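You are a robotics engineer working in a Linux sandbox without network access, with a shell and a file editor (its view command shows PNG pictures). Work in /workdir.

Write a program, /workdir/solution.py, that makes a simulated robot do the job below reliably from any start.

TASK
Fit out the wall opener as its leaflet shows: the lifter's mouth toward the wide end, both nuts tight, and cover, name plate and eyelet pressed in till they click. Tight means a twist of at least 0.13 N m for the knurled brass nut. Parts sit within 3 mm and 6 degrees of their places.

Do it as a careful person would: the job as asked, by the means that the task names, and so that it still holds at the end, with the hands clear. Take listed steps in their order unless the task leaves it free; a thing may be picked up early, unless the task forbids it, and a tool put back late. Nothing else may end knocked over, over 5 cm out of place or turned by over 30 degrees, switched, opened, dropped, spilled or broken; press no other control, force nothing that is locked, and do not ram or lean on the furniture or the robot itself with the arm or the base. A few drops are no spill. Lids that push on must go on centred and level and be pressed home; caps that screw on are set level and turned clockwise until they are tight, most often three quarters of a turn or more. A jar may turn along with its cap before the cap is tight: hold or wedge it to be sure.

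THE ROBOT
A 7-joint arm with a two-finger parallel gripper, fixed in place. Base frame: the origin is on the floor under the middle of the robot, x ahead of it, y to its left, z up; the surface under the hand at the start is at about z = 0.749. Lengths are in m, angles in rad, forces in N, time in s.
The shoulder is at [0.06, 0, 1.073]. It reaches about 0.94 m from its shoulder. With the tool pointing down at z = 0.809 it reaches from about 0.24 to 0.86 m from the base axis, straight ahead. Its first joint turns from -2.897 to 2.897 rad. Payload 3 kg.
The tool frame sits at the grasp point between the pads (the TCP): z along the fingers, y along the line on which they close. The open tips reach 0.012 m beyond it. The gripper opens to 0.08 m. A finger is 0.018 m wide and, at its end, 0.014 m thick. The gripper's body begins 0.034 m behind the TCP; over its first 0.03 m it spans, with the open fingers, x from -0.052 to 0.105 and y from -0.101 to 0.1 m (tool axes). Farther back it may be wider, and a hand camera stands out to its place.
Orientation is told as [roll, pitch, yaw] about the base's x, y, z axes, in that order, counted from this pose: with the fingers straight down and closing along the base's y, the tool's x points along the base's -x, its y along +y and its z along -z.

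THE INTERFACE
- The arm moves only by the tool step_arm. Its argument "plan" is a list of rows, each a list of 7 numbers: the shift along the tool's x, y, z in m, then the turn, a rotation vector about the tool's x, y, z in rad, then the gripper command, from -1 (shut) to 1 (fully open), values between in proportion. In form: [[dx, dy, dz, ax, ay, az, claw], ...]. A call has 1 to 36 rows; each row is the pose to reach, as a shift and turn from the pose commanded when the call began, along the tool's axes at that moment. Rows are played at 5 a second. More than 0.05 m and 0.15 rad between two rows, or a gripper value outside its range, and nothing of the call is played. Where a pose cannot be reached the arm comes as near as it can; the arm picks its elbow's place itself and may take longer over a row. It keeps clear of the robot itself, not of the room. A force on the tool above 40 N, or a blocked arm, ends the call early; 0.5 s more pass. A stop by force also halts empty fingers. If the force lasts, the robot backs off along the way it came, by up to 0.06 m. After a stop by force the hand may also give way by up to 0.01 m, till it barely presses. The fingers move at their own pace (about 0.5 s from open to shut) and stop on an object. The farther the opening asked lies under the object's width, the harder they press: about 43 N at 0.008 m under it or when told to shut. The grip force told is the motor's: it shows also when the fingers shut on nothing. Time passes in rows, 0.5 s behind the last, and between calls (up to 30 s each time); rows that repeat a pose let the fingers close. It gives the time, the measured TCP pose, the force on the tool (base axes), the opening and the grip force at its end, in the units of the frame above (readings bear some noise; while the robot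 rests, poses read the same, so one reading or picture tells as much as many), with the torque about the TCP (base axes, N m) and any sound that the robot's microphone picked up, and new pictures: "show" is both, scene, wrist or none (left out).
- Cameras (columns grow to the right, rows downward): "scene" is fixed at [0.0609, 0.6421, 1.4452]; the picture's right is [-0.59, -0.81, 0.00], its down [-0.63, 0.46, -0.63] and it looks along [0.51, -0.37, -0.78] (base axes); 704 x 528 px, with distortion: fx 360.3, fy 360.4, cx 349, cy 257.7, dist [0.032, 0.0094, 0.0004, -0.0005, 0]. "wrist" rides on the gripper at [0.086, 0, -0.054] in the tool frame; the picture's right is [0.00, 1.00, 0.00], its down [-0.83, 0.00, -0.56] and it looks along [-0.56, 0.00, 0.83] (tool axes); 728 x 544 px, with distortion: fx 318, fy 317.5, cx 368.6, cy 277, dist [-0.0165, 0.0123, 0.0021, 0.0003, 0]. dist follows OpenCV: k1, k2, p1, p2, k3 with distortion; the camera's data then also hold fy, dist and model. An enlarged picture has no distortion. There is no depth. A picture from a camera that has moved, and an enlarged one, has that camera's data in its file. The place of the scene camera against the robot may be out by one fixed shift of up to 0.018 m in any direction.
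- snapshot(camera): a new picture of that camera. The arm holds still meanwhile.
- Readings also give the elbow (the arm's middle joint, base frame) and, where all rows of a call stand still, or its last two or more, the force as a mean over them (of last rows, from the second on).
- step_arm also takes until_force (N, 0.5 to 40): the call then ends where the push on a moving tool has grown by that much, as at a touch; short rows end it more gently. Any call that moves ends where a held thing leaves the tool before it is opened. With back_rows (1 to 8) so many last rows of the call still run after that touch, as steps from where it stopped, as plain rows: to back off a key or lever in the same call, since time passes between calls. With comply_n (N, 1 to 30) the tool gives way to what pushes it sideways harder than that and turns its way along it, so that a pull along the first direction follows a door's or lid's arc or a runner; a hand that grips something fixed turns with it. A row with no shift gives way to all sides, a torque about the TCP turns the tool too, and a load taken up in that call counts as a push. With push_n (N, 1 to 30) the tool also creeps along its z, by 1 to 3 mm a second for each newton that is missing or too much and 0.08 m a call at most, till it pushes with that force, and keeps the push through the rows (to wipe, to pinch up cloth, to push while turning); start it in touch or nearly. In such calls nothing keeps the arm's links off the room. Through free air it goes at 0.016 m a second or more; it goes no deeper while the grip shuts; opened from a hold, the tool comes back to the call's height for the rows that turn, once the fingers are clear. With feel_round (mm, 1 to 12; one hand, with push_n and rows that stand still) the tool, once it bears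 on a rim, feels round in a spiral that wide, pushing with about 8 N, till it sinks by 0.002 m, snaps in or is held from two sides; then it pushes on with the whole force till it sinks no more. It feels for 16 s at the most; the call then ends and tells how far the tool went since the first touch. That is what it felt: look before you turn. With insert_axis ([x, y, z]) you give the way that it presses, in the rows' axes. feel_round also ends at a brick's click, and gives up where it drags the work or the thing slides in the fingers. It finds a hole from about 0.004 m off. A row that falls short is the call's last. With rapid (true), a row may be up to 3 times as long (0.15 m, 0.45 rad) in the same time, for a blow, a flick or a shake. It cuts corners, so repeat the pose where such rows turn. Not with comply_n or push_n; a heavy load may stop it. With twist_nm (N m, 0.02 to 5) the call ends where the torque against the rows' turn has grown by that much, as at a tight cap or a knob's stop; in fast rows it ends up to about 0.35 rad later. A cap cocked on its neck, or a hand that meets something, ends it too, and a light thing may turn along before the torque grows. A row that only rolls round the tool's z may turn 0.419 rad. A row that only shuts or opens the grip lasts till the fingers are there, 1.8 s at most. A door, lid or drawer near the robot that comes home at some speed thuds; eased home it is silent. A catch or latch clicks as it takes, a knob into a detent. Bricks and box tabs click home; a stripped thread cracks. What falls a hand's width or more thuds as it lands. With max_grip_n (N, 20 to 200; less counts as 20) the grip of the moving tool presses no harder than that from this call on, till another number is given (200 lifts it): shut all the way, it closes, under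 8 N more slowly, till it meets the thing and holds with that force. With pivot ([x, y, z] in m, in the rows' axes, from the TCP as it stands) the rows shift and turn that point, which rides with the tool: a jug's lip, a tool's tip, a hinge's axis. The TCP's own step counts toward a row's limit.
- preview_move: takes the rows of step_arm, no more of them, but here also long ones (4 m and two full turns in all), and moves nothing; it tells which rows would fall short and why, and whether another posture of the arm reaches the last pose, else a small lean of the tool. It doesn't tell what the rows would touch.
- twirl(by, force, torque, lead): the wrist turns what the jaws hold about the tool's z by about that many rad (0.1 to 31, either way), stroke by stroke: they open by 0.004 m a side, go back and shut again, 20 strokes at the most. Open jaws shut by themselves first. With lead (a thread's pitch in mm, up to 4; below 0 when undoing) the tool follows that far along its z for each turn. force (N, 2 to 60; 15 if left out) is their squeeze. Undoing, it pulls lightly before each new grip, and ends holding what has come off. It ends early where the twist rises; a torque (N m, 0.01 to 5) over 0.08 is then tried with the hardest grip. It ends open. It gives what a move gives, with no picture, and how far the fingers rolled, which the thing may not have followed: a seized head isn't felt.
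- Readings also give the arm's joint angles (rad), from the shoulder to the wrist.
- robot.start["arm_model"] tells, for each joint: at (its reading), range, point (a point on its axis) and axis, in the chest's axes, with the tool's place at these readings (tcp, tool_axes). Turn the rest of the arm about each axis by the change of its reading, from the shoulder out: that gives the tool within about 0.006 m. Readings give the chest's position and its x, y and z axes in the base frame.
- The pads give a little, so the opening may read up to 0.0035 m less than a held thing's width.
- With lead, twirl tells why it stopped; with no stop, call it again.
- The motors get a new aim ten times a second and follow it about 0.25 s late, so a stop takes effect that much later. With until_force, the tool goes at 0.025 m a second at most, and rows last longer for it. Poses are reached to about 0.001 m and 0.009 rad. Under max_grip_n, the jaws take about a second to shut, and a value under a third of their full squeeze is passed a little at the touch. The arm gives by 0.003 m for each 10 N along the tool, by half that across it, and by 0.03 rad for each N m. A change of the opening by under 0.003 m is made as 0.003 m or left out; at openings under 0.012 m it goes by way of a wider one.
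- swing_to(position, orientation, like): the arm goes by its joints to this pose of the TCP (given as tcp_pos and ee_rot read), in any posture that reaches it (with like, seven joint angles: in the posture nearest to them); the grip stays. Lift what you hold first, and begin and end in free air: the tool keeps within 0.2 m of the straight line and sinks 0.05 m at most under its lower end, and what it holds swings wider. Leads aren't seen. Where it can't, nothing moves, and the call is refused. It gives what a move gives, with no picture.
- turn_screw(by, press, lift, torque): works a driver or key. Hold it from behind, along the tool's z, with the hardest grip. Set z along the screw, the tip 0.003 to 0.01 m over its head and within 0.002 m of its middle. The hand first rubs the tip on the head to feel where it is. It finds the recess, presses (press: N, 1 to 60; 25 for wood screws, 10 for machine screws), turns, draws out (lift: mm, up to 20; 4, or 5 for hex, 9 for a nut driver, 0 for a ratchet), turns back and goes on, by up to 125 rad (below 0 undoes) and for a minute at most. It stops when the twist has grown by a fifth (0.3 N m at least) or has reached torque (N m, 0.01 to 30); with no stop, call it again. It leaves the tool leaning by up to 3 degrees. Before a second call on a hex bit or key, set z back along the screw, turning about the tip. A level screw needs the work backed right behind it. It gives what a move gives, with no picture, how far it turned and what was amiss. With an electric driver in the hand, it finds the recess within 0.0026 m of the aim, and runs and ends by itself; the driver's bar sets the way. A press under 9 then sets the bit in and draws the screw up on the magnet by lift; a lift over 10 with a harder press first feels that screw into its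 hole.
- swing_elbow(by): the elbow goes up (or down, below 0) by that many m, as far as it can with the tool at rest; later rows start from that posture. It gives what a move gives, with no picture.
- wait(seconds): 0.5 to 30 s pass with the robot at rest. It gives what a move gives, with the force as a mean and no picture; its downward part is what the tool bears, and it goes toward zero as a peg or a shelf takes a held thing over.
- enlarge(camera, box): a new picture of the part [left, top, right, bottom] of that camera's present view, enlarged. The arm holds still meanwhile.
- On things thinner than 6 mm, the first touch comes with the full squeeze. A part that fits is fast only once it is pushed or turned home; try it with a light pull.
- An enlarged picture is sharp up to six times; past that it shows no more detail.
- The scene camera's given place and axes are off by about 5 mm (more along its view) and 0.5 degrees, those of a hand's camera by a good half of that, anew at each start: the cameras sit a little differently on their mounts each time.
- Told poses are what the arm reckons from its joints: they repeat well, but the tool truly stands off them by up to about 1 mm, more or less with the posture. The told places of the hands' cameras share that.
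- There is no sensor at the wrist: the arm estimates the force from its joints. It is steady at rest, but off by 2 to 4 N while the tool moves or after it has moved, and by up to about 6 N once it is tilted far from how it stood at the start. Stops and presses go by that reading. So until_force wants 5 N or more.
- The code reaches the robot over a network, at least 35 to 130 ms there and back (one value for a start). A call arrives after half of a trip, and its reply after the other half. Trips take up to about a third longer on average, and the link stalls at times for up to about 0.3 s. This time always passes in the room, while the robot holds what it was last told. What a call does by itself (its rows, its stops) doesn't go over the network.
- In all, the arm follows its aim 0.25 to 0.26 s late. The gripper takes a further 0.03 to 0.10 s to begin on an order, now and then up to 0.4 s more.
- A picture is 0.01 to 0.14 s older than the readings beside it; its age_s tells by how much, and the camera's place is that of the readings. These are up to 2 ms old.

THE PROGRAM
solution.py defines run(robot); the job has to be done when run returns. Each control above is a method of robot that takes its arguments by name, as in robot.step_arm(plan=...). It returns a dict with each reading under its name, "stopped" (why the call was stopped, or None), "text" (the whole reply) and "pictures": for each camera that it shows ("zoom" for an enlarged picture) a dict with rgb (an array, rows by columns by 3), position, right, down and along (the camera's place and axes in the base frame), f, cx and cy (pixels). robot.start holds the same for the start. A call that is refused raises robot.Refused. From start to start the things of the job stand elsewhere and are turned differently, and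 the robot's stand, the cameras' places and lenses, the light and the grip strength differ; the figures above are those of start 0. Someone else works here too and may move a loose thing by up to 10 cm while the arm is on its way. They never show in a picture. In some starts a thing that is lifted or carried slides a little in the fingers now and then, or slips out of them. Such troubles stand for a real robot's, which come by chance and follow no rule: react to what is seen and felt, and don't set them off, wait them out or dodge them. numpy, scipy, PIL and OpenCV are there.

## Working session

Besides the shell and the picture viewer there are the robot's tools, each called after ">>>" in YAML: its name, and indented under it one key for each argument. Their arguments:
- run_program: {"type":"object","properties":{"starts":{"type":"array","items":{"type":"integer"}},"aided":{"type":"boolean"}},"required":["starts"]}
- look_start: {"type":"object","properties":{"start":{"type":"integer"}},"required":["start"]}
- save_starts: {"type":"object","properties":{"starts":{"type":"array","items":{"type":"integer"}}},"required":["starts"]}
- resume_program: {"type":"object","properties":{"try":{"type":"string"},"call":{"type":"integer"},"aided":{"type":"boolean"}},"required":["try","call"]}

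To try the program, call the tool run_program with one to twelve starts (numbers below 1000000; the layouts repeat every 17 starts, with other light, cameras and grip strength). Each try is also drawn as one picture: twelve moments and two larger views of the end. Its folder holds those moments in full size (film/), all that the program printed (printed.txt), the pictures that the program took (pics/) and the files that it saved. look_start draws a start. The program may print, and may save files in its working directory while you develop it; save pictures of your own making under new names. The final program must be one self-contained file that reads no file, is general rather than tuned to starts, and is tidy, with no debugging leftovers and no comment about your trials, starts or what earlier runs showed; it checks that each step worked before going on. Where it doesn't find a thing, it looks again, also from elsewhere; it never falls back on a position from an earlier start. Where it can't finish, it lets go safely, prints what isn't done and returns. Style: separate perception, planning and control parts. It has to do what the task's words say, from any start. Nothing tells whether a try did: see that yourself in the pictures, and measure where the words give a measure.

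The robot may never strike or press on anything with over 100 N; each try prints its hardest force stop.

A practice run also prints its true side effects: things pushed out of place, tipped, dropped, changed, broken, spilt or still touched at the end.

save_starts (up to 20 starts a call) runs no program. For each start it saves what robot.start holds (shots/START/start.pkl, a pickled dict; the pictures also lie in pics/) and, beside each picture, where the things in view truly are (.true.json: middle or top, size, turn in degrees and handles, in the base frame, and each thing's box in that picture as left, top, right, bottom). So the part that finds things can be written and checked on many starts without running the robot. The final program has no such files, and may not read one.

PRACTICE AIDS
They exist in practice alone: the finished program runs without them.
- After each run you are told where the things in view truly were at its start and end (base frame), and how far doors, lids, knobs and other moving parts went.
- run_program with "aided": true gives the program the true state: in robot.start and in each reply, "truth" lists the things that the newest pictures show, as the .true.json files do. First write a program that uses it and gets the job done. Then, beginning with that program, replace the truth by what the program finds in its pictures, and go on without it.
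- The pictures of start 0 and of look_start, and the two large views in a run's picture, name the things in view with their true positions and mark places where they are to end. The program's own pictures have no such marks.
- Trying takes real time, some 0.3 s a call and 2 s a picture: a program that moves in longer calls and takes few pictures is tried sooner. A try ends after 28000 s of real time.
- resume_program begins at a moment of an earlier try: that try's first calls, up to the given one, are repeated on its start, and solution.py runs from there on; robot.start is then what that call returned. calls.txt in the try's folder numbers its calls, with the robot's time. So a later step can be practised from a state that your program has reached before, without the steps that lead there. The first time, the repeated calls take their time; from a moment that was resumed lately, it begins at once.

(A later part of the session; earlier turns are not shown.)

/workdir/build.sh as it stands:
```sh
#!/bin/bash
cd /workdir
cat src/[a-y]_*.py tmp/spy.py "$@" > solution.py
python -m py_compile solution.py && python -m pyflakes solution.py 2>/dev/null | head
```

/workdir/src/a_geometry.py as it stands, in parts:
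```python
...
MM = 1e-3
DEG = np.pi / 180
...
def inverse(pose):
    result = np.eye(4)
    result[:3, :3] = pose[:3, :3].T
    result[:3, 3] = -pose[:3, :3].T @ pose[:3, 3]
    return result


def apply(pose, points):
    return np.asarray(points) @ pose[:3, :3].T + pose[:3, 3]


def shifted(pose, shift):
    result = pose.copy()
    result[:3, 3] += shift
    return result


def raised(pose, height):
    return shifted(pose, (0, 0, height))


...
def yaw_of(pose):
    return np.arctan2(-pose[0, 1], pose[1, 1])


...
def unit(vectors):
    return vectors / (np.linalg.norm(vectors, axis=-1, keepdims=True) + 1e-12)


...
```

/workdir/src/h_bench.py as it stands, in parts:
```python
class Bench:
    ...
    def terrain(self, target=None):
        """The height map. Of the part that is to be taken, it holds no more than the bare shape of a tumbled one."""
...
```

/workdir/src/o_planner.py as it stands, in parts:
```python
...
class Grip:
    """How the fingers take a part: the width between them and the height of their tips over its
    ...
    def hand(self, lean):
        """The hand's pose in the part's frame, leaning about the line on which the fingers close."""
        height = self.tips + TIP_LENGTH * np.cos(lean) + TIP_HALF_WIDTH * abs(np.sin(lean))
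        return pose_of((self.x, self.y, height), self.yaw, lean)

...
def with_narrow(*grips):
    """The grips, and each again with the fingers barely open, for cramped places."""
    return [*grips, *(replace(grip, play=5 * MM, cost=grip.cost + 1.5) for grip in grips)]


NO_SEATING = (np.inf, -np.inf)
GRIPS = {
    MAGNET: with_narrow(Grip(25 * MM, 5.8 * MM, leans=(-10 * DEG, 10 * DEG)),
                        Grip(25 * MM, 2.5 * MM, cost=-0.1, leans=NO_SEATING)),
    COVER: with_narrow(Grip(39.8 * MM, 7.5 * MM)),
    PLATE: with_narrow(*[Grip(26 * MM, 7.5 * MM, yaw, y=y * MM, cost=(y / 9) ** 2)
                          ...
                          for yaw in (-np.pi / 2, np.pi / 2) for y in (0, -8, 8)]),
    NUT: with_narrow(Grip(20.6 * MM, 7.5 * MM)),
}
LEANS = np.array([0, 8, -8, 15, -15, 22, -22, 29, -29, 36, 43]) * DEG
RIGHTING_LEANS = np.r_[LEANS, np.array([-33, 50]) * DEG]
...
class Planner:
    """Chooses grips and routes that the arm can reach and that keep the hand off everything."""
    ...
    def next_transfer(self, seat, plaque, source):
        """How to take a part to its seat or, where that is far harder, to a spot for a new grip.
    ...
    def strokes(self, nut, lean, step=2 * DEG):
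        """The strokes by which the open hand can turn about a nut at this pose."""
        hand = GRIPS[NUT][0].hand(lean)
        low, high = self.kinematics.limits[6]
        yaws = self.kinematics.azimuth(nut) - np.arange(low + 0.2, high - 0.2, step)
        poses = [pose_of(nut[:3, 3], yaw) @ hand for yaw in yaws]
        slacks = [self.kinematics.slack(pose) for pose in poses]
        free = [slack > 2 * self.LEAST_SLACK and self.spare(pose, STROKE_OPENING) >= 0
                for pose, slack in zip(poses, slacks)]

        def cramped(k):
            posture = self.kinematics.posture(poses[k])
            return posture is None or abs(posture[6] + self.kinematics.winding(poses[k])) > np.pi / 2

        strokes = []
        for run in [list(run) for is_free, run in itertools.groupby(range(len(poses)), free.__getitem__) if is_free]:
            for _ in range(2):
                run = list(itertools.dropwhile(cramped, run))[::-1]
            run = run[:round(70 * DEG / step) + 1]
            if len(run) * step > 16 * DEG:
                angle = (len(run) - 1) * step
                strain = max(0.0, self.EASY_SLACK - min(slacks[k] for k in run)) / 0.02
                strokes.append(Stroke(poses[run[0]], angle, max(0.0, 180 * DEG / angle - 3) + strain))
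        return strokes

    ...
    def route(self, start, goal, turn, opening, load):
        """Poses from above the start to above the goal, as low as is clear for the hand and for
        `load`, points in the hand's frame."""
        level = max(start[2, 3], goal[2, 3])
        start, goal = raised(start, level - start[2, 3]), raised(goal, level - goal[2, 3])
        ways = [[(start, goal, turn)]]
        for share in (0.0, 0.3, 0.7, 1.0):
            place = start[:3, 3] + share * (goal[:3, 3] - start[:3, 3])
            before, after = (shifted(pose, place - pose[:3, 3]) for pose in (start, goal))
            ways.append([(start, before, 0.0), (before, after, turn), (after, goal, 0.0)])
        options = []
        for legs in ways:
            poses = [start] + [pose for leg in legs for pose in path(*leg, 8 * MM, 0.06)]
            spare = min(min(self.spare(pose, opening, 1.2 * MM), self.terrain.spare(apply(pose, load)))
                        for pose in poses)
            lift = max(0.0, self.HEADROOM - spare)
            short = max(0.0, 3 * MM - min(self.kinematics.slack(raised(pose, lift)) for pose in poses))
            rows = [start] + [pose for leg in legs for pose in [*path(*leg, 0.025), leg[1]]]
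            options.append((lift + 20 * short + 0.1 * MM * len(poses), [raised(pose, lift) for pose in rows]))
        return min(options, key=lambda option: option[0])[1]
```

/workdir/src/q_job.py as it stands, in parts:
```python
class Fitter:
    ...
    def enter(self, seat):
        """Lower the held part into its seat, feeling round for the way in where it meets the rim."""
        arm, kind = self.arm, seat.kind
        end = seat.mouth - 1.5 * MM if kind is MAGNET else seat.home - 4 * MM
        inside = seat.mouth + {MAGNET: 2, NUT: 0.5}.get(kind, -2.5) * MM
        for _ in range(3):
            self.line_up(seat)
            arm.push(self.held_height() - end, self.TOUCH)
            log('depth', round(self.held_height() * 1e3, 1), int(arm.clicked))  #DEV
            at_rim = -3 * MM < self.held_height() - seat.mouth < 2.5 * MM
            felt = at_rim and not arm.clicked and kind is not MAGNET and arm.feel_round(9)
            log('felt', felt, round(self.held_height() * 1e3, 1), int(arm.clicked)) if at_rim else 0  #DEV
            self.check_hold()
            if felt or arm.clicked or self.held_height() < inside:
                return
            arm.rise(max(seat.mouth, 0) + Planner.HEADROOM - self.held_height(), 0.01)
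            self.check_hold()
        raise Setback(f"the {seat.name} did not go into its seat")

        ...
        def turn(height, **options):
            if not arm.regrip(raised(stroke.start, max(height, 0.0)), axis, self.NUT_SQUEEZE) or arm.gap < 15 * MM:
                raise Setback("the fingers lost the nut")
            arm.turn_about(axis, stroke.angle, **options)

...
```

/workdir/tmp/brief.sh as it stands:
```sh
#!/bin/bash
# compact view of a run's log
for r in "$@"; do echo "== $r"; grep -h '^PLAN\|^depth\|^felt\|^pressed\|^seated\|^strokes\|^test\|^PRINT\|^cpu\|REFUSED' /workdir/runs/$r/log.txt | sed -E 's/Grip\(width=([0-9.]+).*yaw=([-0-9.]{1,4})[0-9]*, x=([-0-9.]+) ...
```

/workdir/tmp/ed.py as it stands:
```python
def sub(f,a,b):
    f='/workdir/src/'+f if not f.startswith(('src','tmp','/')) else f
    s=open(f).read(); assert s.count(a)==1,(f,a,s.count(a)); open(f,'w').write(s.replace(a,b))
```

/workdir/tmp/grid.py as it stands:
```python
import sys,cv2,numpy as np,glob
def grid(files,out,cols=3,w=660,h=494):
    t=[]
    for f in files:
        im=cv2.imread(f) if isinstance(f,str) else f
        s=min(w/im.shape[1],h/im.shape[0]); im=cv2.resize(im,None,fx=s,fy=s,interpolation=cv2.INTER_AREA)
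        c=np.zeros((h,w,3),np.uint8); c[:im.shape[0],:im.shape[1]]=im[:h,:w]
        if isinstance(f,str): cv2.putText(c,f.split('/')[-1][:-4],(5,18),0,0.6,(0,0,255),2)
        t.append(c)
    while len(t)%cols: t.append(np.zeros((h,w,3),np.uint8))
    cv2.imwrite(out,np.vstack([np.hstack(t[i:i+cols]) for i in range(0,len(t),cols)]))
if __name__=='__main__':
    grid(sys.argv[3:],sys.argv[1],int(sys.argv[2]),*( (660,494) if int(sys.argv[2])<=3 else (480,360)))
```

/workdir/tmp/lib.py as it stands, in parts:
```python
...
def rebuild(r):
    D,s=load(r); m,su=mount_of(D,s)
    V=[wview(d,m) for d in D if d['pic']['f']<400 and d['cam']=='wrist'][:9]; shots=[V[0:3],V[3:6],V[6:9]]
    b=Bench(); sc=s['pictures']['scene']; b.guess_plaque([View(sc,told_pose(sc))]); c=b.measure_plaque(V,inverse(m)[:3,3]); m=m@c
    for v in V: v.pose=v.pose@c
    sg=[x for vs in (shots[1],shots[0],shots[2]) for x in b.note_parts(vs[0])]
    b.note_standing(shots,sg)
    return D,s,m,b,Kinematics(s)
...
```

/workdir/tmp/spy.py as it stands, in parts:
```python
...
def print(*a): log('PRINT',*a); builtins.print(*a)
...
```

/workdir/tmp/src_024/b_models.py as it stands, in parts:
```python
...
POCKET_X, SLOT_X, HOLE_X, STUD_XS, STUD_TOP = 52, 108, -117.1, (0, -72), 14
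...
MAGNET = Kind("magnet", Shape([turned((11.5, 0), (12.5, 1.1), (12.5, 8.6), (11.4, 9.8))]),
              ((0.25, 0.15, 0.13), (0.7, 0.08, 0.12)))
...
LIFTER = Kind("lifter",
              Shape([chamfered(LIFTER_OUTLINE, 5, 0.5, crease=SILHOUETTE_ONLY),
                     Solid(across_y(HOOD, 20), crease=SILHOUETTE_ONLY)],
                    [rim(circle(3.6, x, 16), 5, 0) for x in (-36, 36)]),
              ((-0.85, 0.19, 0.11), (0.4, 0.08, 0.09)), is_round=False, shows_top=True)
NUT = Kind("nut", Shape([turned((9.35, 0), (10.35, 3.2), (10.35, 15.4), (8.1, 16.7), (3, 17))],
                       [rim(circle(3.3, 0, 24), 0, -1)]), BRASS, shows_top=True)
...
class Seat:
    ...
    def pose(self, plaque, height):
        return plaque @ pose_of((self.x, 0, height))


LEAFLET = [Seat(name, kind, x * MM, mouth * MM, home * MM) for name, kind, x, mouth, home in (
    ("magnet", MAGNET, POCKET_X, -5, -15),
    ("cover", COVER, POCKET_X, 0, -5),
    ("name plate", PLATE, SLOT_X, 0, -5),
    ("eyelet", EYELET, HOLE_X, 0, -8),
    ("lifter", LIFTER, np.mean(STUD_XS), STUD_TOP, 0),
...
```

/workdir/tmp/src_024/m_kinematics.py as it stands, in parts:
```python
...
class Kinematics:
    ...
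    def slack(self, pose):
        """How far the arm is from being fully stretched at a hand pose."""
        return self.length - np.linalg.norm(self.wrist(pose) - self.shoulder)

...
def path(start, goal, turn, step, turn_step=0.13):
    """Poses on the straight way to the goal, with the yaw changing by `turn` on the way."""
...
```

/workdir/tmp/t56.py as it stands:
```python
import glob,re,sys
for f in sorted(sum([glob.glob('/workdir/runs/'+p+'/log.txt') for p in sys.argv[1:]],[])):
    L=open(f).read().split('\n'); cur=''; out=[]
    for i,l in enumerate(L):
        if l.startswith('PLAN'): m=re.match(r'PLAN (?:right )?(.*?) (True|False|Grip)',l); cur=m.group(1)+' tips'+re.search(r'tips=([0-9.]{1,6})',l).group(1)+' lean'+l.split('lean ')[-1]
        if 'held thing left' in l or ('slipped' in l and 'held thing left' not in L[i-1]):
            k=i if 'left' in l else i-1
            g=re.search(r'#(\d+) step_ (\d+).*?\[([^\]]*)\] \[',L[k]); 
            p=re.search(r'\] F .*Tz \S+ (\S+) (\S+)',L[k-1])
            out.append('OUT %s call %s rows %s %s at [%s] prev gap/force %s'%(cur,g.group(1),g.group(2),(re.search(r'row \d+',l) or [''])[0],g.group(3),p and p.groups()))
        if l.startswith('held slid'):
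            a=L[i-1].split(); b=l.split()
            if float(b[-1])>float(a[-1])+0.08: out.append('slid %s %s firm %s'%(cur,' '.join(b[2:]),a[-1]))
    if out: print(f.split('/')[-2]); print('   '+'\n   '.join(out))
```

```bash
cd /workdir && cat > tmp/t58.py <<'EOF'
exec(open('/workdir/tmp/lib.py').read())
D,s,m,b,k=rebuild('026_start64')
lif=[x for x in b.loose if x.kind is LIFTER][0]
b.loose=[x for x in b.loose if x.kind in (NUT,LIFTER)]; b.seated=LEAFLET[:4]
P=Planner(k,b.terrain(lif))
t,direct=P.next_transfer(LEAFLET[4],b.plaque,lif.pose)
print(direct,t.pick[:3,3],yaw_of(t.pick)/DEG,t.place[:3,3],yaw_of(t.place)/DEG,k.slack(t.place))
held=inverse(t.pick)@lif.pose; load=apply(held,np.vstack([so.points for so in LIFTER.shape.solids]))
goal=raised(t.place,12*MM); start=t.pick; turn=k.turn(start,1.9,goal)
level = max(start[2, 3], goal[2, 3])
start, goal = raised(start, level - start[2, 3]), raised(goal, level - goal[2, 3])
ways = [[(start, goal, turn)]]
for share in (0.0, 0.3, 0.7, 1.0):
    place = start[:3, 3] + share * (goal[:3, 3] - start[:3, 3])
    before, after = (shifted(pose, place - pose[:3, 3]) for pose in (start, goal))
    ways.append([(start, before, 0.0), (before, after, turn), (after, goal, 0.0)])
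for legs in ways:
    poses = [start] + [pose for leg in legs for pose in path(*leg, 8 * MM, 0.06)]
    spare = min(min(P.spare(pose, .03, 1.2 * MM), P.terrain.spare(apply(pose, load))) for pose in poses)
    lift = max(0.0, P.HEADROOM - spare)
    print(round(lift*1e3),round(1e3*min(k.slack(raised(pose, lift)) for pose in poses),1),len(poses))
EOF
python tmp/t58.py
```

```text
False [0.51267667 0.70458632 0.76183591] -92.24497050380354 [0.40368553 0.62316413 0.76183591] -134.8924453326234 0.1631570907841593
18 -112.4 94
18 -170.6 113
18 -132.6 112
18 -82.3 112
18 -45.1 113
```

```bash
cd /workdir && cat > tmp/e1.py <<'EOF'
exec(open('tmp/ed.py').read())
sub('o_planner.py','''        ways = [[(start, goal, turn)]]
        for share in (0.0, 0.3, 0.7, 1.0):
            place = start[:3, 3] + share * (goal[:3, 3] - start[:3, 3])
            before, after = (shifted(pose, place - pose[:3, 3]) for pose in (start, goal))
            ways.append([(start, before, 0.0), (before, after, turn), (after, goal, 0.0)])
        options = []
        for legs in ways:
''','''        inward = unit((self.kinematics.shoulder - goal[:3, 3]) * [1, 1, 0])
        ways = [(0.0, [(start, goal, turn)])]
        for share, detour in ((0.0, 0.0), (0.3, 0.0), (0.7, 0.0), (1.0, 0.0), (1.0, 0.06), (1.0, 0.13)):
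            place = start[:3, 3] + share * (goal[:3, 3] - start[:3, 3]) + detour * inward
            before, after = (shifted(pose, place - pose[:3, 3]) for pose in (start, goal))
            ways.append((detour, [(start, before, 0.0), (before, after, turn), (after, goal, 0.0)]))
        options = []
        for detour, legs in ways:
''')
sub('o_planner.py','''            short = max(0.0, 3 * MM - min(self.kinematics.slack(raised(pose, lift)) for pose in poses))
            rows = [start] + [pose for leg in legs for pose in [*path(*leg, 0.025), leg[1]]]
            options.append((lift + 20 * short + 0.1 * MM * len(poses), [raised(pose, lift) for pose in rows]))
''','''            short = max(0.0, 8 * MM - min(self.kinematics.slack(raised(pose, lift)) for pose in poses))
            rows = [start] + [pose for leg in legs for pose in [*path(*leg, 0.025), leg[1]]]
            options.append((lift + 20 * short + detour / 2 + 0.1 * MM * len(poses),
                            [raised(pose, lift) for pose in rows]))
''')
sub('o_planner.py','''        """Poses from above the start to above the goal, as low as is clear for the hand and for
        `load`, points in the hand's frame."""''','''        """Poses from above the start to above the goal, as low as is clear for the hand and for `load`,
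        points in the hand's frame. The hand turns on the way, or at a place where the arm has the reach."""''')
sub('o_planner.py','''    MAGNET: with_narrow(Grip(25 * MM, 5.8 * MM, leans=(-10 * DEG, 10 * DEG)),
                        Grip(25 * MM, 2.5 * MM, cost=-0.1, leans=NO_SEATING)),
''','''    MAGNET: with_narrow(Grip(25 * MM, 2.5 * MM)),
''')
sub('o_planner.py','''    NUT: with_narrow(Grip(20.6 * MM, 7.5 * MM)),
}
''','''    NUT: with_narrow(Grip(20.6 * MM, 2.5 * MM)),
}
TURNING_GRIP = Grip(20.6 * MM, 7.5 * MM)
''')
sub('o_planner.py','GRIPS[NUT][0].hand(lean)','TURNING_GRIP.hand(lean)')
sub('b_models.py','("magnet", MAGNET, POCKET_X, -5, -15)','("magnet", MAGNET, POCKET_X, -2, -15)')
sub('q_job.py','end = seat.mouth - 1.5 * MM if kind is MAGNET','end = seat.mouth if kind is MAGNET')
EOF
python tmp/e1.py; grep -n "mouth" src/*.py | cut -c1-170
```

```text
src/b_models.py:100:    mouth: float
src/b_models.py:111:LEAFLET = [Seat(name, kind, x * MM, mouth * MM, home * MM) for name, kind, x, mouth, home in (
src/f_parts.py:184:    """The best pose of a part that is somewhere between the mouth of its seat and home."""
src/f_parts.py:187:    poses = [seat.pose(plaque, height) for height in np.arange(seat.home, seat.mouth + 2 * MM, grain)]
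src/h_bench.py:132:                and self.height(pose) < seat.mouth - 1 * MM)
src/o_planner.py:109:        goal = seat.pose(plaque, seat.mouth if seat.kind is MAGNET else seat.home)
src/q_job.py:240:        hover = max(seat.mouth, 0) + Planner.HEADROOM
src/q_job.py:255:                         if near or planner.allows(raised(goal, seat.mouth - hover), self.grip.width)), None)
src/q_job.py:267:        end = seat.mouth if kind is MAGNET else seat.home - 4 * MM
src/q_job.py:268:        inside = seat.mouth + {MAGNET: 2, NUT: 0.5}.get(kind, -2.5) * MM
src/q_job.py:273:            at_rim = -3 * MM < self.held_height() - seat.mouth < 2.5 * MM
src/q_job.py:279:            arm.rise(max(seat.mouth, 0) + Planner.HEADROOM - self.held_height(), 0.01)
src/q_job.py:301:        hover = max(seat.mouth, 0) + Planner.HEADROOM
```

```bash
cd /workdir && ./build.sh
```

```text
(no output)
```

>>> run_program:
  starts: [54,57,66,64,72,80,83,84]
  aided: true

```text
start 54: the program ran to its end; ended at 921 s after 370 calls; force stops 0; side effects: none; picture: runs/027_start54/film.png
truly, at the start (base frame, m): pot magnet middle [0.507, 0.27, 0.745], turned -89.0 degrees; hooded iron lifter middle [0.458, 0.665, 0.752], turned -120.0 degrees; walnut magnet cover middle [0.49, 0.458, 0.748], turned 90.0 degrees; green name plate middle [0.456, 0.351, 0.747], turned -168.0 degrees; brass hanging eyelet middle [0.475, 0.578, 0.748], turned 48.0 degrees; knurled brass nut middle [0.426, 0.573, 0.748], turned -95.0 degrees; knurled brass nut middle [0.395, 0.322, 0.748], turned -36.0 degrees; walnut slat middle [0.55, -0.034, 0.758], turned -90.0 degrees; pine slat middle [0.55, -0.072, 0.758], turned -90.0 degrees; walnut slat middle [0.55, 0.003, 0.758], turned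 -90.0 degrees; pine slat middle [0.55, 0.041, 0.758], turned -90.0 degrees; pine slat middle [0.55, 0.078, 0.758], turned -90.0 degrees; caddy cross divider middle [0.463, 0.16, 0.779], turned 0.0 degrees; pine slat middle [0.55, 0.116, 0.758], turned -90.0 degrees; caddy end panel middle [0.485, 0.205, 0.808], turned 0.0 degrees; caddy end panel middle [0.643, 0.16, 0.808], turned 0.0 degrees
truly, at the end (base frame, m): hooded iron lifter middle [0.63, 0.498, 0.781], turned -91.0 degrees; walnut magnet cover middle [0.629, 0.409, 0.772], turned 78.0 degrees; green name plate middle [0.629, 0.353, 0.771], turned -91.0 degrees; brass hanging eyelet middle [0.631, 0.578, 0.769], turned -8.0 degrees; knurled brass nut middle [0.63, 0.533, 0.783], turned -104.0 degrees; knurled brass nut middle [0.63, 0.461, 0.783], turned -13.0 degrees; opener plaque middle [0.63, 0.461, 0.766], turned -90.0 degrees; caddy end panel middle [0.485, 0.205, 0.808], turned 0.0 degrees; caddy cross divider middle [0.665, 0.205, 0.779], turned 0.0 degrees; caddy end panel middle [0.643, 0.16, 0.808], turned 0.0 degrees; leaflet middle [0.923, 0.468, 0.873], turned -89.0 degrees; caddy cross divider middle [0.463, 0.16, 0.779], turned 0.0 degrees; pine slat middle [0.55, 0.116, 0.758], turned -90.0 degrees
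truly, parts that move: brown carton right bottom flap turns from 90 (shut) to 0 (open) degrees: -0 at the start, -0 to -0 on the way, -0 at the end; brown carton right wall turns from 90 (shut) to 0 (open) degrees: 2 at the start, 2 to 2 on the way, 2 at the end; brown carton back bottom flap turns from 90 (shut) to 0 (open) degrees: 0 at the start, 0 to 0 on the way, 0 at the end
The wall opener is fitted out.

start 57: the program ran to its end; ended at 1026 s after 427 calls; force stops 1, the hardest at 40 N; side effects: none; picture: runs/027_start57/film.png
truly, at the start (base frame, m): pot magnet middle [0.498, 0.265, 0.745], turned -5.0 degrees; hooded iron lifter middle [0.424, 0.512, 0.752], turned -14.0 degrees; walnut magnet cover middle [0.481, 0.43, 0.748], turned 22.0 degrees; green name plate middle [0.395, 0.356, 0.747], turned -64.0 degrees; brass hanging eyelet middle [0.431, 0.611, 0.748], turned -132.0 degrees; knurled brass nut middle [0.501, 0.362, 0.748], turned 164.0 degrees; knurled brass nut middle [0.416, 0.299, 0.748], turned 92.0 degrees; caddy end panel middle [0.485, 0.205, 0.808], turned 0.0 degrees; caddy cross divider middle [0.463, 0.16, 0.779], turned 0.0 degrees; pine slat middle [0.55, 0.115, 0.758], turned -90.0 degrees; pine slat middle [0.55, 0.078, 0.758], turned -90.0 degrees; caddy end panel middle [0.643, 0.16, 0.808], turned 0.0 degrees; pine slat middle [0.55, 0.04, 0.758], turned -90.0 degrees; walnut slat middle [0.55, 0.003, 0.758], turned -90.0 degrees; walnut slat middle [0.55, -0.035, 0.758], turned -90.0 degrees; caddy cross divider middle [0.665, 0.205, 0.779], turned 0.0 degrees
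truly, at the end (base frame, m): hooded iron lifter middle [0.63, 0.497, 0.781], turned -91.0 degrees; walnut magnet cover middle [0.629, 0.409, 0.772], turned 13.0 degrees; green name plate middle [0.629, 0.353, 0.771], turned -90.0 degrees; brass hanging eyelet middle [0.63, 0.578, 0.769], turned 172.0 degrees; knurled brass nut middle [0.63, 0.461, 0.783], turned 132.0 degrees; knurled brass nut middle [0.63, 0.533, 0.783], turned -116.0 degrees; opener plaque middle [0.63, 0.461, 0.766], turned -90.0 degrees; caddy end panel middle [0.485, 0.205, 0.808], turned 0.0 degrees; caddy cross divider middle [0.665, 0.205, 0.779], turned 0.0 degrees; caddy end panel middle [0.643, 0.16, 0.808], turned 0.0 degrees; leaflet middle [0.899, 0.46, 0.873], turned -90.0 degrees; caddy cross divider middle [0.463, 0.16, 0.779], turned 0.0 degrees; pine slat middle [0.55, 0.115, 0.758], turned -90.0 degrees
truly, parts that move: brown carton right wall turns from 90 (shut) to 0 (open) degrees: 2 at the start, 2 to 2 on the way, 2 at the end; brown carton right top flap turns from 90 (shut) to 0 (open) degrees: -0 at the start, -0 to -0 on the way, -0 at the end
Setback: the cover slipped out of the fingers.
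Setback: the lifter is no longer where it was.
The wall opener is fitted out.

start 66: the program ran to its end; ended at 939 s after 383 calls; force stops 0; side effects: none; picture: runs/027_start66/film.png
truly, at the start (base frame, m): pot magnet middle [0.196, 0.675, 0.745], turned 7.0 degrees; hooded iron lifter middle [0.209, 0.452, 0.752], turned 137.0 degrees; walnut magnet cover middle [0.546, 0.496, 0.748], turned -96.0 degrees; green name plate middle [0.397, 0.465, 0.747], turned -12.0 degrees; brass hanging eyelet middle [0.295, 0.533, 0.748], turned 48.0 degrees; knurled brass nut middle [0.448, 0.493, 0.748], turned -21.0 degrees; knurled brass nut middle [0.343, 0.459, 0.748], turned -55.0 degrees; opener plaque middle [0.39, 0.68, 0.766], turned 0.0 degrees; caddy end panel middle [0.645, 0.535, 0.808], turned 90.0 degrees; blue fixings pack middle [0.07, 0.485, 0.755], turned -5.0 degrees
truly, at the end (base frame, m): hooded iron lifter middle [0.354, 0.681, 0.781], turned -1.0 degrees; walnut magnet cover middle [0.442, 0.679, 0.772], turned -79.0 degrees; green name plate middle [0.498, 0.679, 0.771], turned -1.0 degrees; brass hanging eyelet middle [0.273, 0.681, 0.769], turned 54.0 degrees; knurled brass nut middle [0.318, 0.68, 0.783], turned -121.0 degrees; knurled brass nut middle [0.39, 0.68, 0.783], turned 8.0 degrees; opener plaque middle [0.39, 0.68, 0.766], turned -1.0 degrees; caddy end panel middle [0.645, 0.535, 0.808], turned 90.0 degrees; caddy cross divider middle [0.645, 0.715, 0.779], turned 90.0 degrees; leaflet middle [0.387, 0.967, 0.873], turned 4.0 degrees; caddy end panel middle [0.69, 0.693, 0.808], turned 90.0 degrees; caddy cross divider middle [0.69, 0.513, 0.779], turned 90.0 degrees; shipping label middle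 [0.01, 0.705, 0.815], turned 0.0 degrees
truly, parts that move: brown carton right wall turns from 90 (shut) to 0 (open) degrees: 2 at the start, 2 to 2 on the way, 2 at the end; brown carton right bottom flap turns from 90 (shut) to 0 (open) degrees: -0 at the start, -0 to -0 on the way, -0 at the end; brown carton right top flap turns from 90 (shut) to 0 (open) degrees: -0 at the start, -0 to -0 on the way, -0 at the end; brown carton back bottom flap turns from 90 (shut) to 0 (open) degrees: 0 at the start, 0 to 0 on the way, 0 at the end
The wall opener is fitted out.

start 64: the program ran to its end; ended at 904 s after 381 calls; force stops 0; side effects: none; picture: runs/027_start64/film.png
truly, at the start (base frame, m): pot magnet middle [0.412, 0.443, 0.745], turned 53.0 degrees; hooded iron lifter middle [0.513, 0.713, 0.752], turned -2.0 degrees; walnut magnet cover middle [0.365, 0.359, 0.748], turned -34.0 degrees; green name plate middle [0.389, 0.517, 0.747], turned 32.0 degrees; brass hanging eyelet middle [0.457, 0.586, 0.748], turned 90.0 degrees; knurled brass nut middle [0.374, 0.581, 0.748], turned 118.0 degrees; knurled brass nut middle [0.328, 0.519, 0.748], turned -2.0 degrees; walnut slat middle [0.5, 0.053, 0.758], turned -90.0 degrees; walnut slat middle [0.5, 0.016, 0.758], turned -90.0 degrees; pine slat middle [0.5, 0.091, 0.758], turned -90.0 degrees; pine slat middle [0.5, -0.022, 0.758], turned -90.0 degrees; caddy cross divider middle [0.413, 0.21, 0.779], turned 0.0 degrees; pine slat middle [0.5, 0.128, 0.758], turned -90.0 degrees; caddy end panel middle [0.435, 0.255, 0.808], turned 0.0 degrees; pine slat middle [0.5, 0.166, 0.758], turned -90.0 degrees; caddy end panel middle [0.593, 0.21, 0.808], turned 0.0 degrees
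truly, at the end (base frame, m): hooded iron lifter middle [0.579, 0.546, 0.781], turned -90.0 degrees; walnut magnet cover middle [0.579, 0.458, 0.772], turned -40.0 degrees; green name plate middle [0.579, 0.402, 0.771], turned -90.0 degrees; brass hanging eyelet middle [0.579, 0.627, 0.769], turned 5.0 degrees; knurled brass nut middle [0.579, 0.51, 0.783], turned 95.0 degrees; knurled brass nut middle [0.579, 0.582, 0.783], turned -16.0 degrees; opener plaque middle [0.579, 0.51, 0.766], turned -90.0 degrees; caddy end panel middle [0.435, 0.255, 0.808], turned 0.0 degrees; caddy cross divider middle [0.615, 0.255, 0.779], turned 0.0 degrees; caddy end panel middle [0.593, 0.21, 0.808], turned 0.0 degrees; leaflet middle [0.851, 0.509, 0.873], turned -90.0 degrees; caddy cross divider middle [0.413, 0.21, 0.779], turned 0.0 degrees; pine slat middle [0.5, 0.166, 0.758], turned -90.0 degrees
truly, parts that move: brown carton right wall turns from 90 (shut) to 0 (open) degrees: 2 at the start, 2 to 2 on the way, 2 at the end; brown carton right top flap turns from 90 (shut) to 0 (open) degrees: -0 at the start, -0 to -0 on the way, -0 at the end; brown carton right bottom flap turns from 90 (shut) to 0 (open) degrees: -0 at the start, -0 to -0 on the way, -0 at the end
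The wall opener is fitted out.

start 72: the program ran to its end; ended at 924 s after 384 calls; force stops 0; side effects: none; picture: runs/027_start72/film.png
truly, at the start (base frame, m): pot magnet middle [0.553, 0.342, 0.745], turned 153.0 degrees; hooded iron lifter middle [0.366, 0.555, 0.752], turned -90.0 degrees; walnut magnet cover middle [0.546, 0.42, 0.748], turned -163.0 degrees; green name plate middle [0.44, 0.4, 0.747], turned -135.0 degrees; brass hanging eyelet middle [0.441, 0.67, 0.748], turned -147.0 degrees; knurled brass nut middle [0.46, 0.483, 0.748], turned 150.0 degrees; knurled brass nut middle [0.629, 0.349, 0.748], turned 80.0 degrees; opener plaque middle [0.615, 0.559, 0.766], turned -45.0 degrees; caddy end panel middle [0.693, 0.276, 0.808], turned 45.0 degrees; blue fixings pack middle [0.251, 0.647, 0.755], turned -50.0 degrees; caddy cross divider middle [0.709, 0.228, 0.779], turned 45.0 degrees; cherry pocket opener middle [0.29, 0.75, 0.749], turned -42.0 degrees
truly, at the end (base frame, m): hooded iron lifter middle [0.589, 0.584, 0.781], turned -46.0 degrees; walnut magnet cover middle [0.651, 0.522, 0.772], turned 176.0 degrees; green name plate middle [0.69, 0.482, 0.771], turned -45.0 degrees; brass hanging eyelet middle [0.532, 0.642, 0.769], turned 152.0 degrees; knurled brass nut middle [0.563, 0.61, 0.783], turned -173.0 degrees; knurled brass nut middle [0.614, 0.559, 0.783], turned -104.0 degrees; opener plaque middle [0.614, 0.559, 0.766], turned -45.0 degrees; caddy end panel middle [0.693, 0.276, 0.808], turned 45.0 degrees; leaflet middle [0.805, 0.749, 0.873], turned -45.0 degrees; caddy cross divider middle [0.82, 0.403, 0.779], turned 45.0 degrees; caddy end panel middle [0.837, 0.356, 0.808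], turned 45.0 degrees; caddy cross divider middle [0.709, 0.228, 0.779], turned 45.0 degrees
truly, parts that move: brown carton right bottom flap turns from 90 (shut) to 0 (open) degrees: -0 at the start, -0 to -0 on the way, -0 at the end; brown carton back top flap turns from 90 (shut) to 0 (open) degrees: 0 at the start, 0 to 0 on the way, 0 at the end; brown carton right wall turns from 90 (shut) to 0 (open) degrees: 2 at the start, 2 to 2 on the way, 2 at the end; brown carton back bottom flap turns from 90 (shut) to 0 (open) degrees: 0 at the start, 0 to 0 on the way, 0 at the end
The wall opener is fitted out.

start 80: the program ran to its end; ended at 983 s after 397 calls; force stops 0; side effects: none; picture: runs/027_start80/film.png
truly, at the start (base frame, m): pot magnet middle [0.531, 0.406, 0.745], turned 61.0 degrees; hooded iron lifter middle [0.326, 0.463, 0.752], turned 89.0 degrees; walnut magnet cover middle [0.551, 0.48, 0.748], turned -23.0 degrees; green name plate middle [0.248, 0.454, 0.747], turned 69.0 degrees; brass hanging eyelet middle [0.24, 0.565, 0.748], turned 107.0 degrees; knurled brass nut middle [0.478, 0.506, 0.748], turned 69.0 degrees; knurled brass nut middle [0.472, 0.459, 0.748], turned -39.0 degrees
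truly, at the end (base frame, m): hooded iron lifter middle [0.404, 0.63, 0.781], turned 0.0 degrees; walnut magnet cover middle [0.493, 0.629, 0.772], turned -11.0 degrees; green name plate middle [0.549, 0.629, 0.771], turned 0.0 degrees; brass hanging eyelet middle [0.324, 0.629, 0.769], turned 93.0 degrees; knurled brass nut middle [0.369, 0.629, 0.783], turned -32.0 degrees; knurled brass nut middle [0.441, 0.629, 0.783], turned -145.0 degrees; opener plaque middle [0.441, 0.629, 0.766], turned 0.0 degrees; leaflet middle [0.44, 0.899, 0.873], turned 0.0 degrees; caddy end panel middle [0.695, 0.485, 0.808], turned 90.0 degrees; caddy cross divider middle [0.695, 0.665, 0.779], turned 90.0 degrees; caddy end panel middle [0.74, 0.643, 0.808], turned 90.0 degrees; shipping label middle [0.06, 0.655, 0.815], turned 0.0 degrees; caddy cross divider middle [0.74, 0.463, 0.779], turned 90.0 degrees
truly, parts that move: brown carton right wall turns from 90 (shut) to 0 (open) degrees: 2 at the start, 2 to 2 on the way, 2 at the end; brown carton right top flap turns from 90 (shut) to 0 (open) degrees: -0 at the start, -0 to -0 on the way, -0 at the end; brown carton back wall turns from 90 (shut) to 0 (open) degrees: 178 at the start, 178 to 178 on the way, 178 at the end; brown carton right bottom flap turns from 90 (shut) to 0 (open) degrees: -0 at the start, -0 to -0 on the way, -0 at the end
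The wall opener is fitted out.

start 83: the program ran to its end; ended at 1023 s after 421 calls; force stops 0; side effects: none; picture: runs/027_start83/film.png
truly, at the start (base frame, m): pot magnet middle [0.196, 0.675, 0.745], turned 7.0 degrees; hooded iron lifter middle [0.209, 0.452, 0.752], turned 137.0 degrees; walnut magnet cover middle [0.546, 0.495, 0.748], turned -96.0 degrees; green name plate middle [0.397, 0.465, 0.747], turned -12.0 degrees; brass hanging eyelet middle [0.296, 0.533, 0.748], turned 48.0 degrees; knurled brass nut middle [0.449, 0.493, 0.748], turned -21.0 degrees; knurled brass nut middle [0.343, 0.459, 0.748], turned -55.0 degrees; blue fixings pack middle [0.07, 0.485, 0.755], turned -5.0 degrees; opener plaque middle [0.39, 0.68, 0.766], turned 0.0 degrees; round balm tin middle [-0.015, 0.485, 0.754], turned 0.0 degrees; cherry pocket opener middle [0.025, 0.585, 0.749], turned 3.0 degrees; caddy end panel middle [0.645, 0.535, 0.808], turned 90.0 degrees
truly, at the end (base frame, m): hooded iron lifter middle [0.355, 0.681, 0.781], turned 0.0 degrees; walnut magnet cover middle [0.443, 0.679, 0.772], turned -78.0 degrees; green name plate middle [0.499, 0.679, 0.771], turned 0.0 degrees; brass hanging eyelet middle [0.274, 0.68, 0.769], turned 65.0 degrees; knurled brass nut middle [0.319, 0.68, 0.783], turned -117.0 degrees; knurled brass nut middle [0.391, 0.68, 0.783], turned 14.0 degrees; opener plaque middle [0.391, 0.68, 0.766], turned 0.0 degrees; caddy end panel middle [0.645, 0.535, 0.808], turned 90.0 degrees; caddy cross divider middle [0.645, 0.715, 0.779], turned 90.0 degrees; leaflet middle [0.387, 0.966, 0.873], turned 4.0 degrees; caddy end panel middle [0.69, 0.693, 0.808], turned 90.0 degrees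; caddy cross divider middle [0.69, 0.513, 0.779], turned 90.0 degrees; shipping label middle [0.01, 0.705, 0.815], turned 0.0 degrees
truly, parts that move: brown carton right bottom flap turns from 90 (shut) to 0 (open) degrees: -0 at the start, -0 to -0 on the way, -0 at the end; brown carton right wall turns from 90 (shut) to 0 (open) degrees: 2 at the start, 2 to 2 on the way, 2 at the end; brown carton right top flap turns from 90 (shut) to 0 (open) degrees: -0 at the start, -0 to -0 on the way, -0 at the end; brown carton back top flap turns from 90 (shut) to 0 (open) degrees: 0 at the start, 0 to 0 on the way, 0 at the end; brown carton back wall turns from 90 (shut) to 0 (open) degrees: 178 at the start, 178 to 178 on the way, 178 at the end; brown carton back bottom flap turns from 90 (shut) to 0 (open) degrees: 0 at the start, 0 to 0 on the way, 0 at the end
Setback: the magnet is no longer where it was.
The wall opener is fitted out.

start 84: the program ran to its end; ended at 1027 s after 425 calls; force stops 0; side effects: none; picture: runs/027_start84/film.png
truly, at the start (base frame, m): pot magnet middle [0.453, 0.586, 0.745], turned 89.0 degrees; hooded iron lifter middle [0.372, 0.642, 0.752], turned 127.0 degrees; walnut magnet cover middle [0.347, 0.391, 0.748], turned 22.0 degrees; green name plate middle [0.401, 0.522, 0.747], turned 143.0 degrees; brass hanging eyelet middle [0.452, 0.693, 0.748], turned 76.0 degrees; knurled brass nut middle [0.52, 0.701, 0.748], turned 50.0 degrees; knurled brass nut middle [0.433, 0.359, 0.748], turned -25.0 degrees; caddy end panel middle [0.435, 0.255, 0.808], turned 0.0 degrees; caddy cross divider middle [0.413, 0.21, 0.779], turned 0.0 degrees; caddy end panel middle [0.593, 0.21, 0.808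], turned 0.0 degrees; pine slat middle [0.5, 0.165, 0.758], turned -90.0 degrees; caddy cross divider middle [0.615, 0.255, 0.779], turned 0.0 degrees; pine slat middle [0.5, 0.128, 0.758], turned -90.0 degrees; pine slat middle [0.5, 0.09, 0.758], turned -90.0 degrees; walnut slat middle [0.5, 0.053, 0.758], turned -90.0 degrees; opener plaque middle [0.58, 0.51, 0.766], turned -90.0 degrees
truly, at the end (base frame, m): hooded iron lifter middle [0.579, 0.546, 0.781], turned -90.0 degrees; walnut magnet cover middle [0.579, 0.458, 0.772], turned 10.0 degrees; green name plate middle [0.579, 0.402, 0.771], turned -90.0 degrees; brass hanging eyelet middle [0.579, 0.627, 0.769], turned 95.0 degrees; knurled brass nut middle [0.579, 0.582, 0.783], turned 36.0 degrees; knurled brass nut middle [0.579, 0.51, 0.783], turned -177.0 degrees; opener plaque middle [0.579, 0.51, 0.766], turned -90.0 degrees; caddy end panel middle [0.435, 0.255, 0.808], turned 0.0 degrees; caddy cross divider middle [0.615, 0.255, 0.779], turned 0.0 degrees; leaflet middle [0.834, 0.514, 0.873], turned -94.0 degrees; caddy end panel middle [0.593, 0.21, 0.808], turned 0.0 degrees; caddy cross divider middle [0.413, 0.21, 0.779], turned 0.0 degrees; pine slat middle [0.5, 0.165, 0.758], turned -90.0 degrees
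truly, parts that move: brown carton right wall turns from 90 (shut) to 0 (open) degrees: 2 at the start, 2 to 2 on the way, 2 at the end; brown carton right bottom flap turns from 90 (shut) to 0 (open) degrees: -0 at the start, -0 to -0 on the way, -0 at the end; brown carton right top flap turns from 90 (shut) to 0 (open) degrees: -0 at the start, -0 to -0 on the way, -0 at the end
Setback: the cover is no longer where it was.
The wall opener is fitted out.
```

```bash
cd /workdir && python tmp/t56.py '027_*' | cut -c1-160; grep -h -B2 -A1 -m1 "passed its limit" runs/027_start57/log.txt | cut -c1-200; for r in runs/027_*; do tmp/brief.sh $(basename $r) | sed 's/test //g' | grep -E "PLAN (right )?(magnet|first nut|second nut)" | sed 's/w0\.[0-9]* yaw0.0 x0.0 y0.0//' | cut -c1-250; done
```

```text
027_start54
   slid cover tips0.0075 lean0 [ 0.6 -0.1 -0.5 -0. 10.3 0. ] 0.93 firm 0.79
   slid lifter tips0.0075 lean-8 [-0.5 -0.1 0.7 -0. -3.9 0.2] 0.85 firm 0.75
   slid first nut tips0.0025 lean0 [-1.2 -0.1 -1.2 0. -0.5 -0. ] 0.83 firm 0.7
027_start57
   OUT cover tips0.0075 lean0 call 51 rows 14 row 8 at [0.5473, 0.4206, 0.8015] prev gap/force ('0.0378', '24.2')
   slid lifter tips0.0075 lean0 [ -0.4 -0.1 -0.3 0. -16.6 3. ] 0.85 firm 0.71
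   slid first nut tips0.0025 lean0 [-1.6 -0. 1.5 0. 31.3 -0. ] 0.82 firm 0.53
027_start64
   slid first nut tips0.0025 lean0 [-0.2 -0.1 1. 0. 18.1 0. ] 0.97 firm 0.73
   slid second nut tips0.0025 lean0 [-0.6 -0.1 1.2 0. 25.7 -0. ] 0.92 firm 0.62
027_start66
   slid cover tips0.0075 lean-8 [ 0.9 -0. -0.5 0. 10.6 0. ] 0.92 firm 0.74
   slid first nut tips0.0025 lean0 [-1. -0.1 0.6 -0. 18.9 0. ] 0.92 firm 0.82
027_start72
   slid lifter tips0.0075 lean0 [ 0.7 -0.1 -1.7 0. -19.4 0.9] 0.77 firm 0.62
027_start80
   slid lifter tips0.0075 lean0 [ -0.1 -0.1 -0.1 -0. -16. 0. ] 0.92 firm 0.84
027_start83
   slid cover tips0.0075 lean-8 [ 1.2 -0. -0.4 0. 12.8 -0. ] 0.98 firm 0.78
   slid first nut tips0.0025 lean0 [-0.3 0. 0.5 -0. 12.6 0. ] 0.95 firm 0.85
027_start84
   slid second nut tips0.0025 lean0 [-1. -0. 0.7 -0. -5.6 -0. ] 0.95 firm 0.7
   #129 step_ 13 {'until_force': 18} 248.4 [0.6303, 0.5777, 0.7859] [  0.1 -15.1  59.9] F [-0.5  0.6  2.5] Tz -0.01 0.0214 24.0 [ 0.9  1.1 -0.2  1.1  0.4  0.7 -0.5] stopped in row 8: the force on the 
pressed 18 785.9 0
   #130 step_ 24 {'until_force': 32} 252.6 [0.6304, 0.5782, 0.783] [  0.  -15.3  59.9] F [-3.2 -1.6  5.2] Tz -0.09 0.0218 24.1 [ 0.9  1.2 -0.2  1.1  0.4  0.7 -0.5] stopped in row 18: the force on the 
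pressed 32 783.0 1
PLAN magnet True  p0.011 2.8 lean -15;depth -1.4 0;felt False -1.4 0;seated [0.1 -0.3 0.4 4.8 -3.1 0. ] 0.75 0.79 1.0;
PLAN first nut True  p0.011 0.2 lean 0;depth 12.9 0;felt True 12.7 0;seated [0.1 0. 6. -5. -16.3 0. ] 0.7 0.64 1.0;seated [0.5 0.2 6.7 -11.6 5.9 0. ] 0.73 0.97 1.0;1;1;1;seated [-0. 0.1 0.1 -0. -7.6 0. ] 0.72 0.67 1.0;
PLAN second nut True  p0.011 0.7 lean 0;depth 12.1 0;felt True 11.6 0;seated [-0. -0.1 6.5 3.1 -4.1 -0. ] 0.73 0.82 1.0;seated [-0.3 0.1 5.6 12.5 -7.8 -0. ] 0.72 0.81 1.0;1;1;1;seated [0. -0.1 0.9 -5. -5.8 0. ] 0.78 0.94 1.0;PRINT The wall opener is 
PLAN magnet True  p0.011 3.2 lean -8;depth -2.1 0;felt False -2.1 0;seated [-0. -0.2 0.2 6.7 -9. 0. ] 0.78 0.72 1.0;
PLAN first nut True  p0.011 0.1 lean 0;depth 13.5 0;felt True 13.3 0;seated [0.4 0.2 6.3 -12.5 6.2 0. ] 0.68 0.68 1.0;seated [0.3 0.2 6.7 -10.6 6.7 -0. ] 0.76 0.96 1.0;1;1;1;seated [-0. 0.1 0. -9.7 -2.6 -0. ] 0.67 0.71 1.0;
PLAN second nut True  p0.011 1.2 lean 0;depth 12.0 0;felt False 10.8 0;seated [0. -0.1 6.5 2.6 -10.5 0. ] 0.73 0.82 1.0;seated [-0.1 -0.1 5.9 4.3 -10.4 -0. ] 0.76 0.86 1.0;1;1;1;seated [0.1 -0.1 0.9 1.7 -3.1 0. ] 0.78 0.9 1.0;PRINT The wall opener is
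PLAN magnet True  p0.011 0.0 lean 0;depth -2.0 0;felt False -2.0 0;seated [0.1 0.3 0.4 -3.7 14.2 -0. ] 0.69 0.71 1.0;
PLAN first nut True  p0.011 0.1 lean 0;depth 13.2 0;felt True 13.2 0;seated [0.1 0.1 6.1 -4. 3.8 -0. ] 0.64 0.7 1.0;seated [0.1 -0. 5.4 -3.8 -43.6 -0. ] 0.77 0.82 1.0;1;1;0;1;1;1;seated [-0. 0.1 -0. -15.7 -8.6 -0. ] 0.64 0.71 1.0;
PLAN second nut True  p0.011 0.7 lean 0;depth 13.0 0;felt True 12.4 0;seated [-0. -0.2 6.7 -5.9 -2.9 -0. ] 0.7 0.88 1.0;seated [-0.2 -0. 5.7 6. -8.9 -0. ] 0.75 0.82 1.0;1;1;1;seated [0. 0. 0.8 -8.7 0.1 0. ] 0.77 0.86 1.0;PRINT The wall opener is fitt
PLAN magnet True  p0.011 0.7 lean -8;depth -2.1 0;felt False -2.1 0;seated [0.1 -0.1 0.2 8.7 8.9 -0. ] 0.85 0.78 1.0;
PLAN first nut True  p0.011 0.3 lean 0;depth 12.6 0;felt True 12.4 0;seated [-0.1 -0.1 6.8 2. -4.7 -0. ] 0.77 0.84 1.0;seated [-0. 0.3 6.8 -9.7 1. -0. ] 0.73 0.99 1.0;1;1;1;seated [-0. -0.1 0.7 0.7 -18.7 -0. ] 0.75 0.74 1.0;
PLAN second nut True  p0.011 0.3 lean 0;depth 12.2 0;felt True 12.1 0;seated [-0.2 0.1 6.5 1.3 -1.3 0. ] 0.79 0.9 1.0;seated [0.1 0.2 6.8 -9.1 5.5 0. ] 0.74 0.97 1.0;1;1;1;seated [-0.1 -0.1 0.7 0.3 1.6 0. ] 0.8 0.9 1.0;PRINT The wall opener is fitted
PLAN magnet True  p0.011 0.8 lean -8;depth -1.3 0;felt False -1.3 0;seated [-0. -0.1 -0.1 20.1 -0.2 -0. ] 0.81 0.72 1.0;
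PLAN first nut True  p0.011 1.7 lean 0;depth 11.9 0;felt True 11.5 0;seated [0.3 -0.2 6.5 10.1 -2.2 0. ] 0.74 0.79 1.0;seated [0.4 0.3 7.1 -9.5 15.4 -0. ] 0.77 0.97 1.0;1;1;1;seated [-0.1 -0.2 0.4 15.9 4.1 0. ] 0.74 0.58 1.0;
PLAN second nut True  p0.011 1.4 lean 0;depth 12.3 0;felt True 11.9 0;seated [0. -0.2 6.3 -13.1 2.1 0. ] 0.8 0.88 1.0;seated [-0. 0. 5.7 6.6 -9.6 -0. ] 0.8 0.78 1.0;1;1;0;1;1;1;seated [-0.1 -0. 0.3 -5.3 -0.2 -0. ] 0.81 0.92 1.0;PRINT The wall opener 
PLAN magnet True  p0.011 0.0 lean 0;depth -1.8 0;felt False -1.8 0;seated [-0.1 -0.1 0.2 14.6 5. 0. ] 0.85 0.82 1.0;
PLAN first nut True  p0.011 0.3 lean 0;depth 11.9 0;felt True 12.2 0;seated [-0.3 -0.1 6.1 8.7 -4.4 0. ] 0.66 0.93 1.0;seated [-0.3 0.4 6.8 -6.6 -0.6 -0. ] 0.61 0.97 1.0;0;0;1;1;1;seated [-0.1 -0.2 0.8 -13. -14.5 -0. ] 0.71 0.68 1.0;
PLAN second nut True  p0.011 0.3 lean 0;depth 12.2 0;felt True 12.2 0;seated [-0.2 0.1 6.3 4.3 0.3 -0. ] 0.77 0.96 1.0;seated [0. 0.2 6.7 -6.6 2.1 0. ] 0.76 0.86 1.0;1;1;0;1;0;1;1;seated [-0.1 -0.1 0.5 -1.1 -8.4 0. ] 0.79 0.86 1.0;PRINT The wall open
PLAN magnet True  p0.011 0.7 lean -8;PRINT Setback: the magnet is no longer where it was.;seated [0.1 -0.1 2. 39.8 10.1 0. ] 0.41 0.45 0.21;
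PLAN magnet True  p0.011 0.7 lean -8;depth -1.9 0;felt False -1.9 0;seated [-0.2 -0.2 -0.1 7.2 11.6 0. ] 0.78 0.65 1.0;
PLAN first nut True  p0.011 0.3 lean 0;depth 12.4 0;felt True 11.6 0;seated [0.1 -0.1 6.7 0.4 -27.6 -0. ] 0.78 0.86 1.0;seated [0.2 0.3 6.9 -8.9 1.6 -0. ] 0.74 0.99 1.0;1;1;1;seated [0.1 -0.1 0.9 -14.3 -7.5 0. ] 0.76 0.72 1.0;
PLAN second nut True  p0.011 0.3 lean 0;depth 12.0 0;felt True 10.2 0;seated [-0.1 0.2 6.7 -4.2 0.4 0. ] 0.8 0.93 1.0;seated [0. 0.3 6.8 -9.8 6.5 0. ] 0.77 0.89 1.0;1;1;1;seated [-0.1 -0. 0.6 -17.2 -1.9 -0. ] 0.8 0.88 1.0;PRINT The wall opener is fit
PLAN magnet True  p0.011 0.0 lean 0;depth -1.8 0;felt False -1.8 0;seated [0.2 -0.1 0.1 -2.1 17.9 -0. ] 0.86 0.78 1.0;
PLAN first nut False  p0.011 4.3 lean -22;
PLAN first nut True  p0.011 0.4 lean 0;depth 12.5 0;felt True 12.5 0;seated [0.3 -0. 6.6 -4. -8. 0. ] 0.76 0.93 1.0;seated [0.4 0.2 6.8 -9.9 3.1 0. ] 0.75 0.99 1.0;1;1;1;seated [0. 0.1 0.6 1.6 -8.4 -0. ] 0.74 0.75 1.0;
PLAN second nut True  p0.011 0.7 lean 0;depth 12.6 0;felt True 12.2 0;seated [-0. -0.1 6.6 -9.2 -6.3 -0. ] 0.72 0.89 1.0;seated [-0.3 0. 5.7 9.8 -10.4 -0. ] 0.72 0.83 1.0;1;1;1;seated [0. -0.1 0.8 -7.5 -2.8 -0. ] 0.76 0.89 1.0;PRINT The wall opener i
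```

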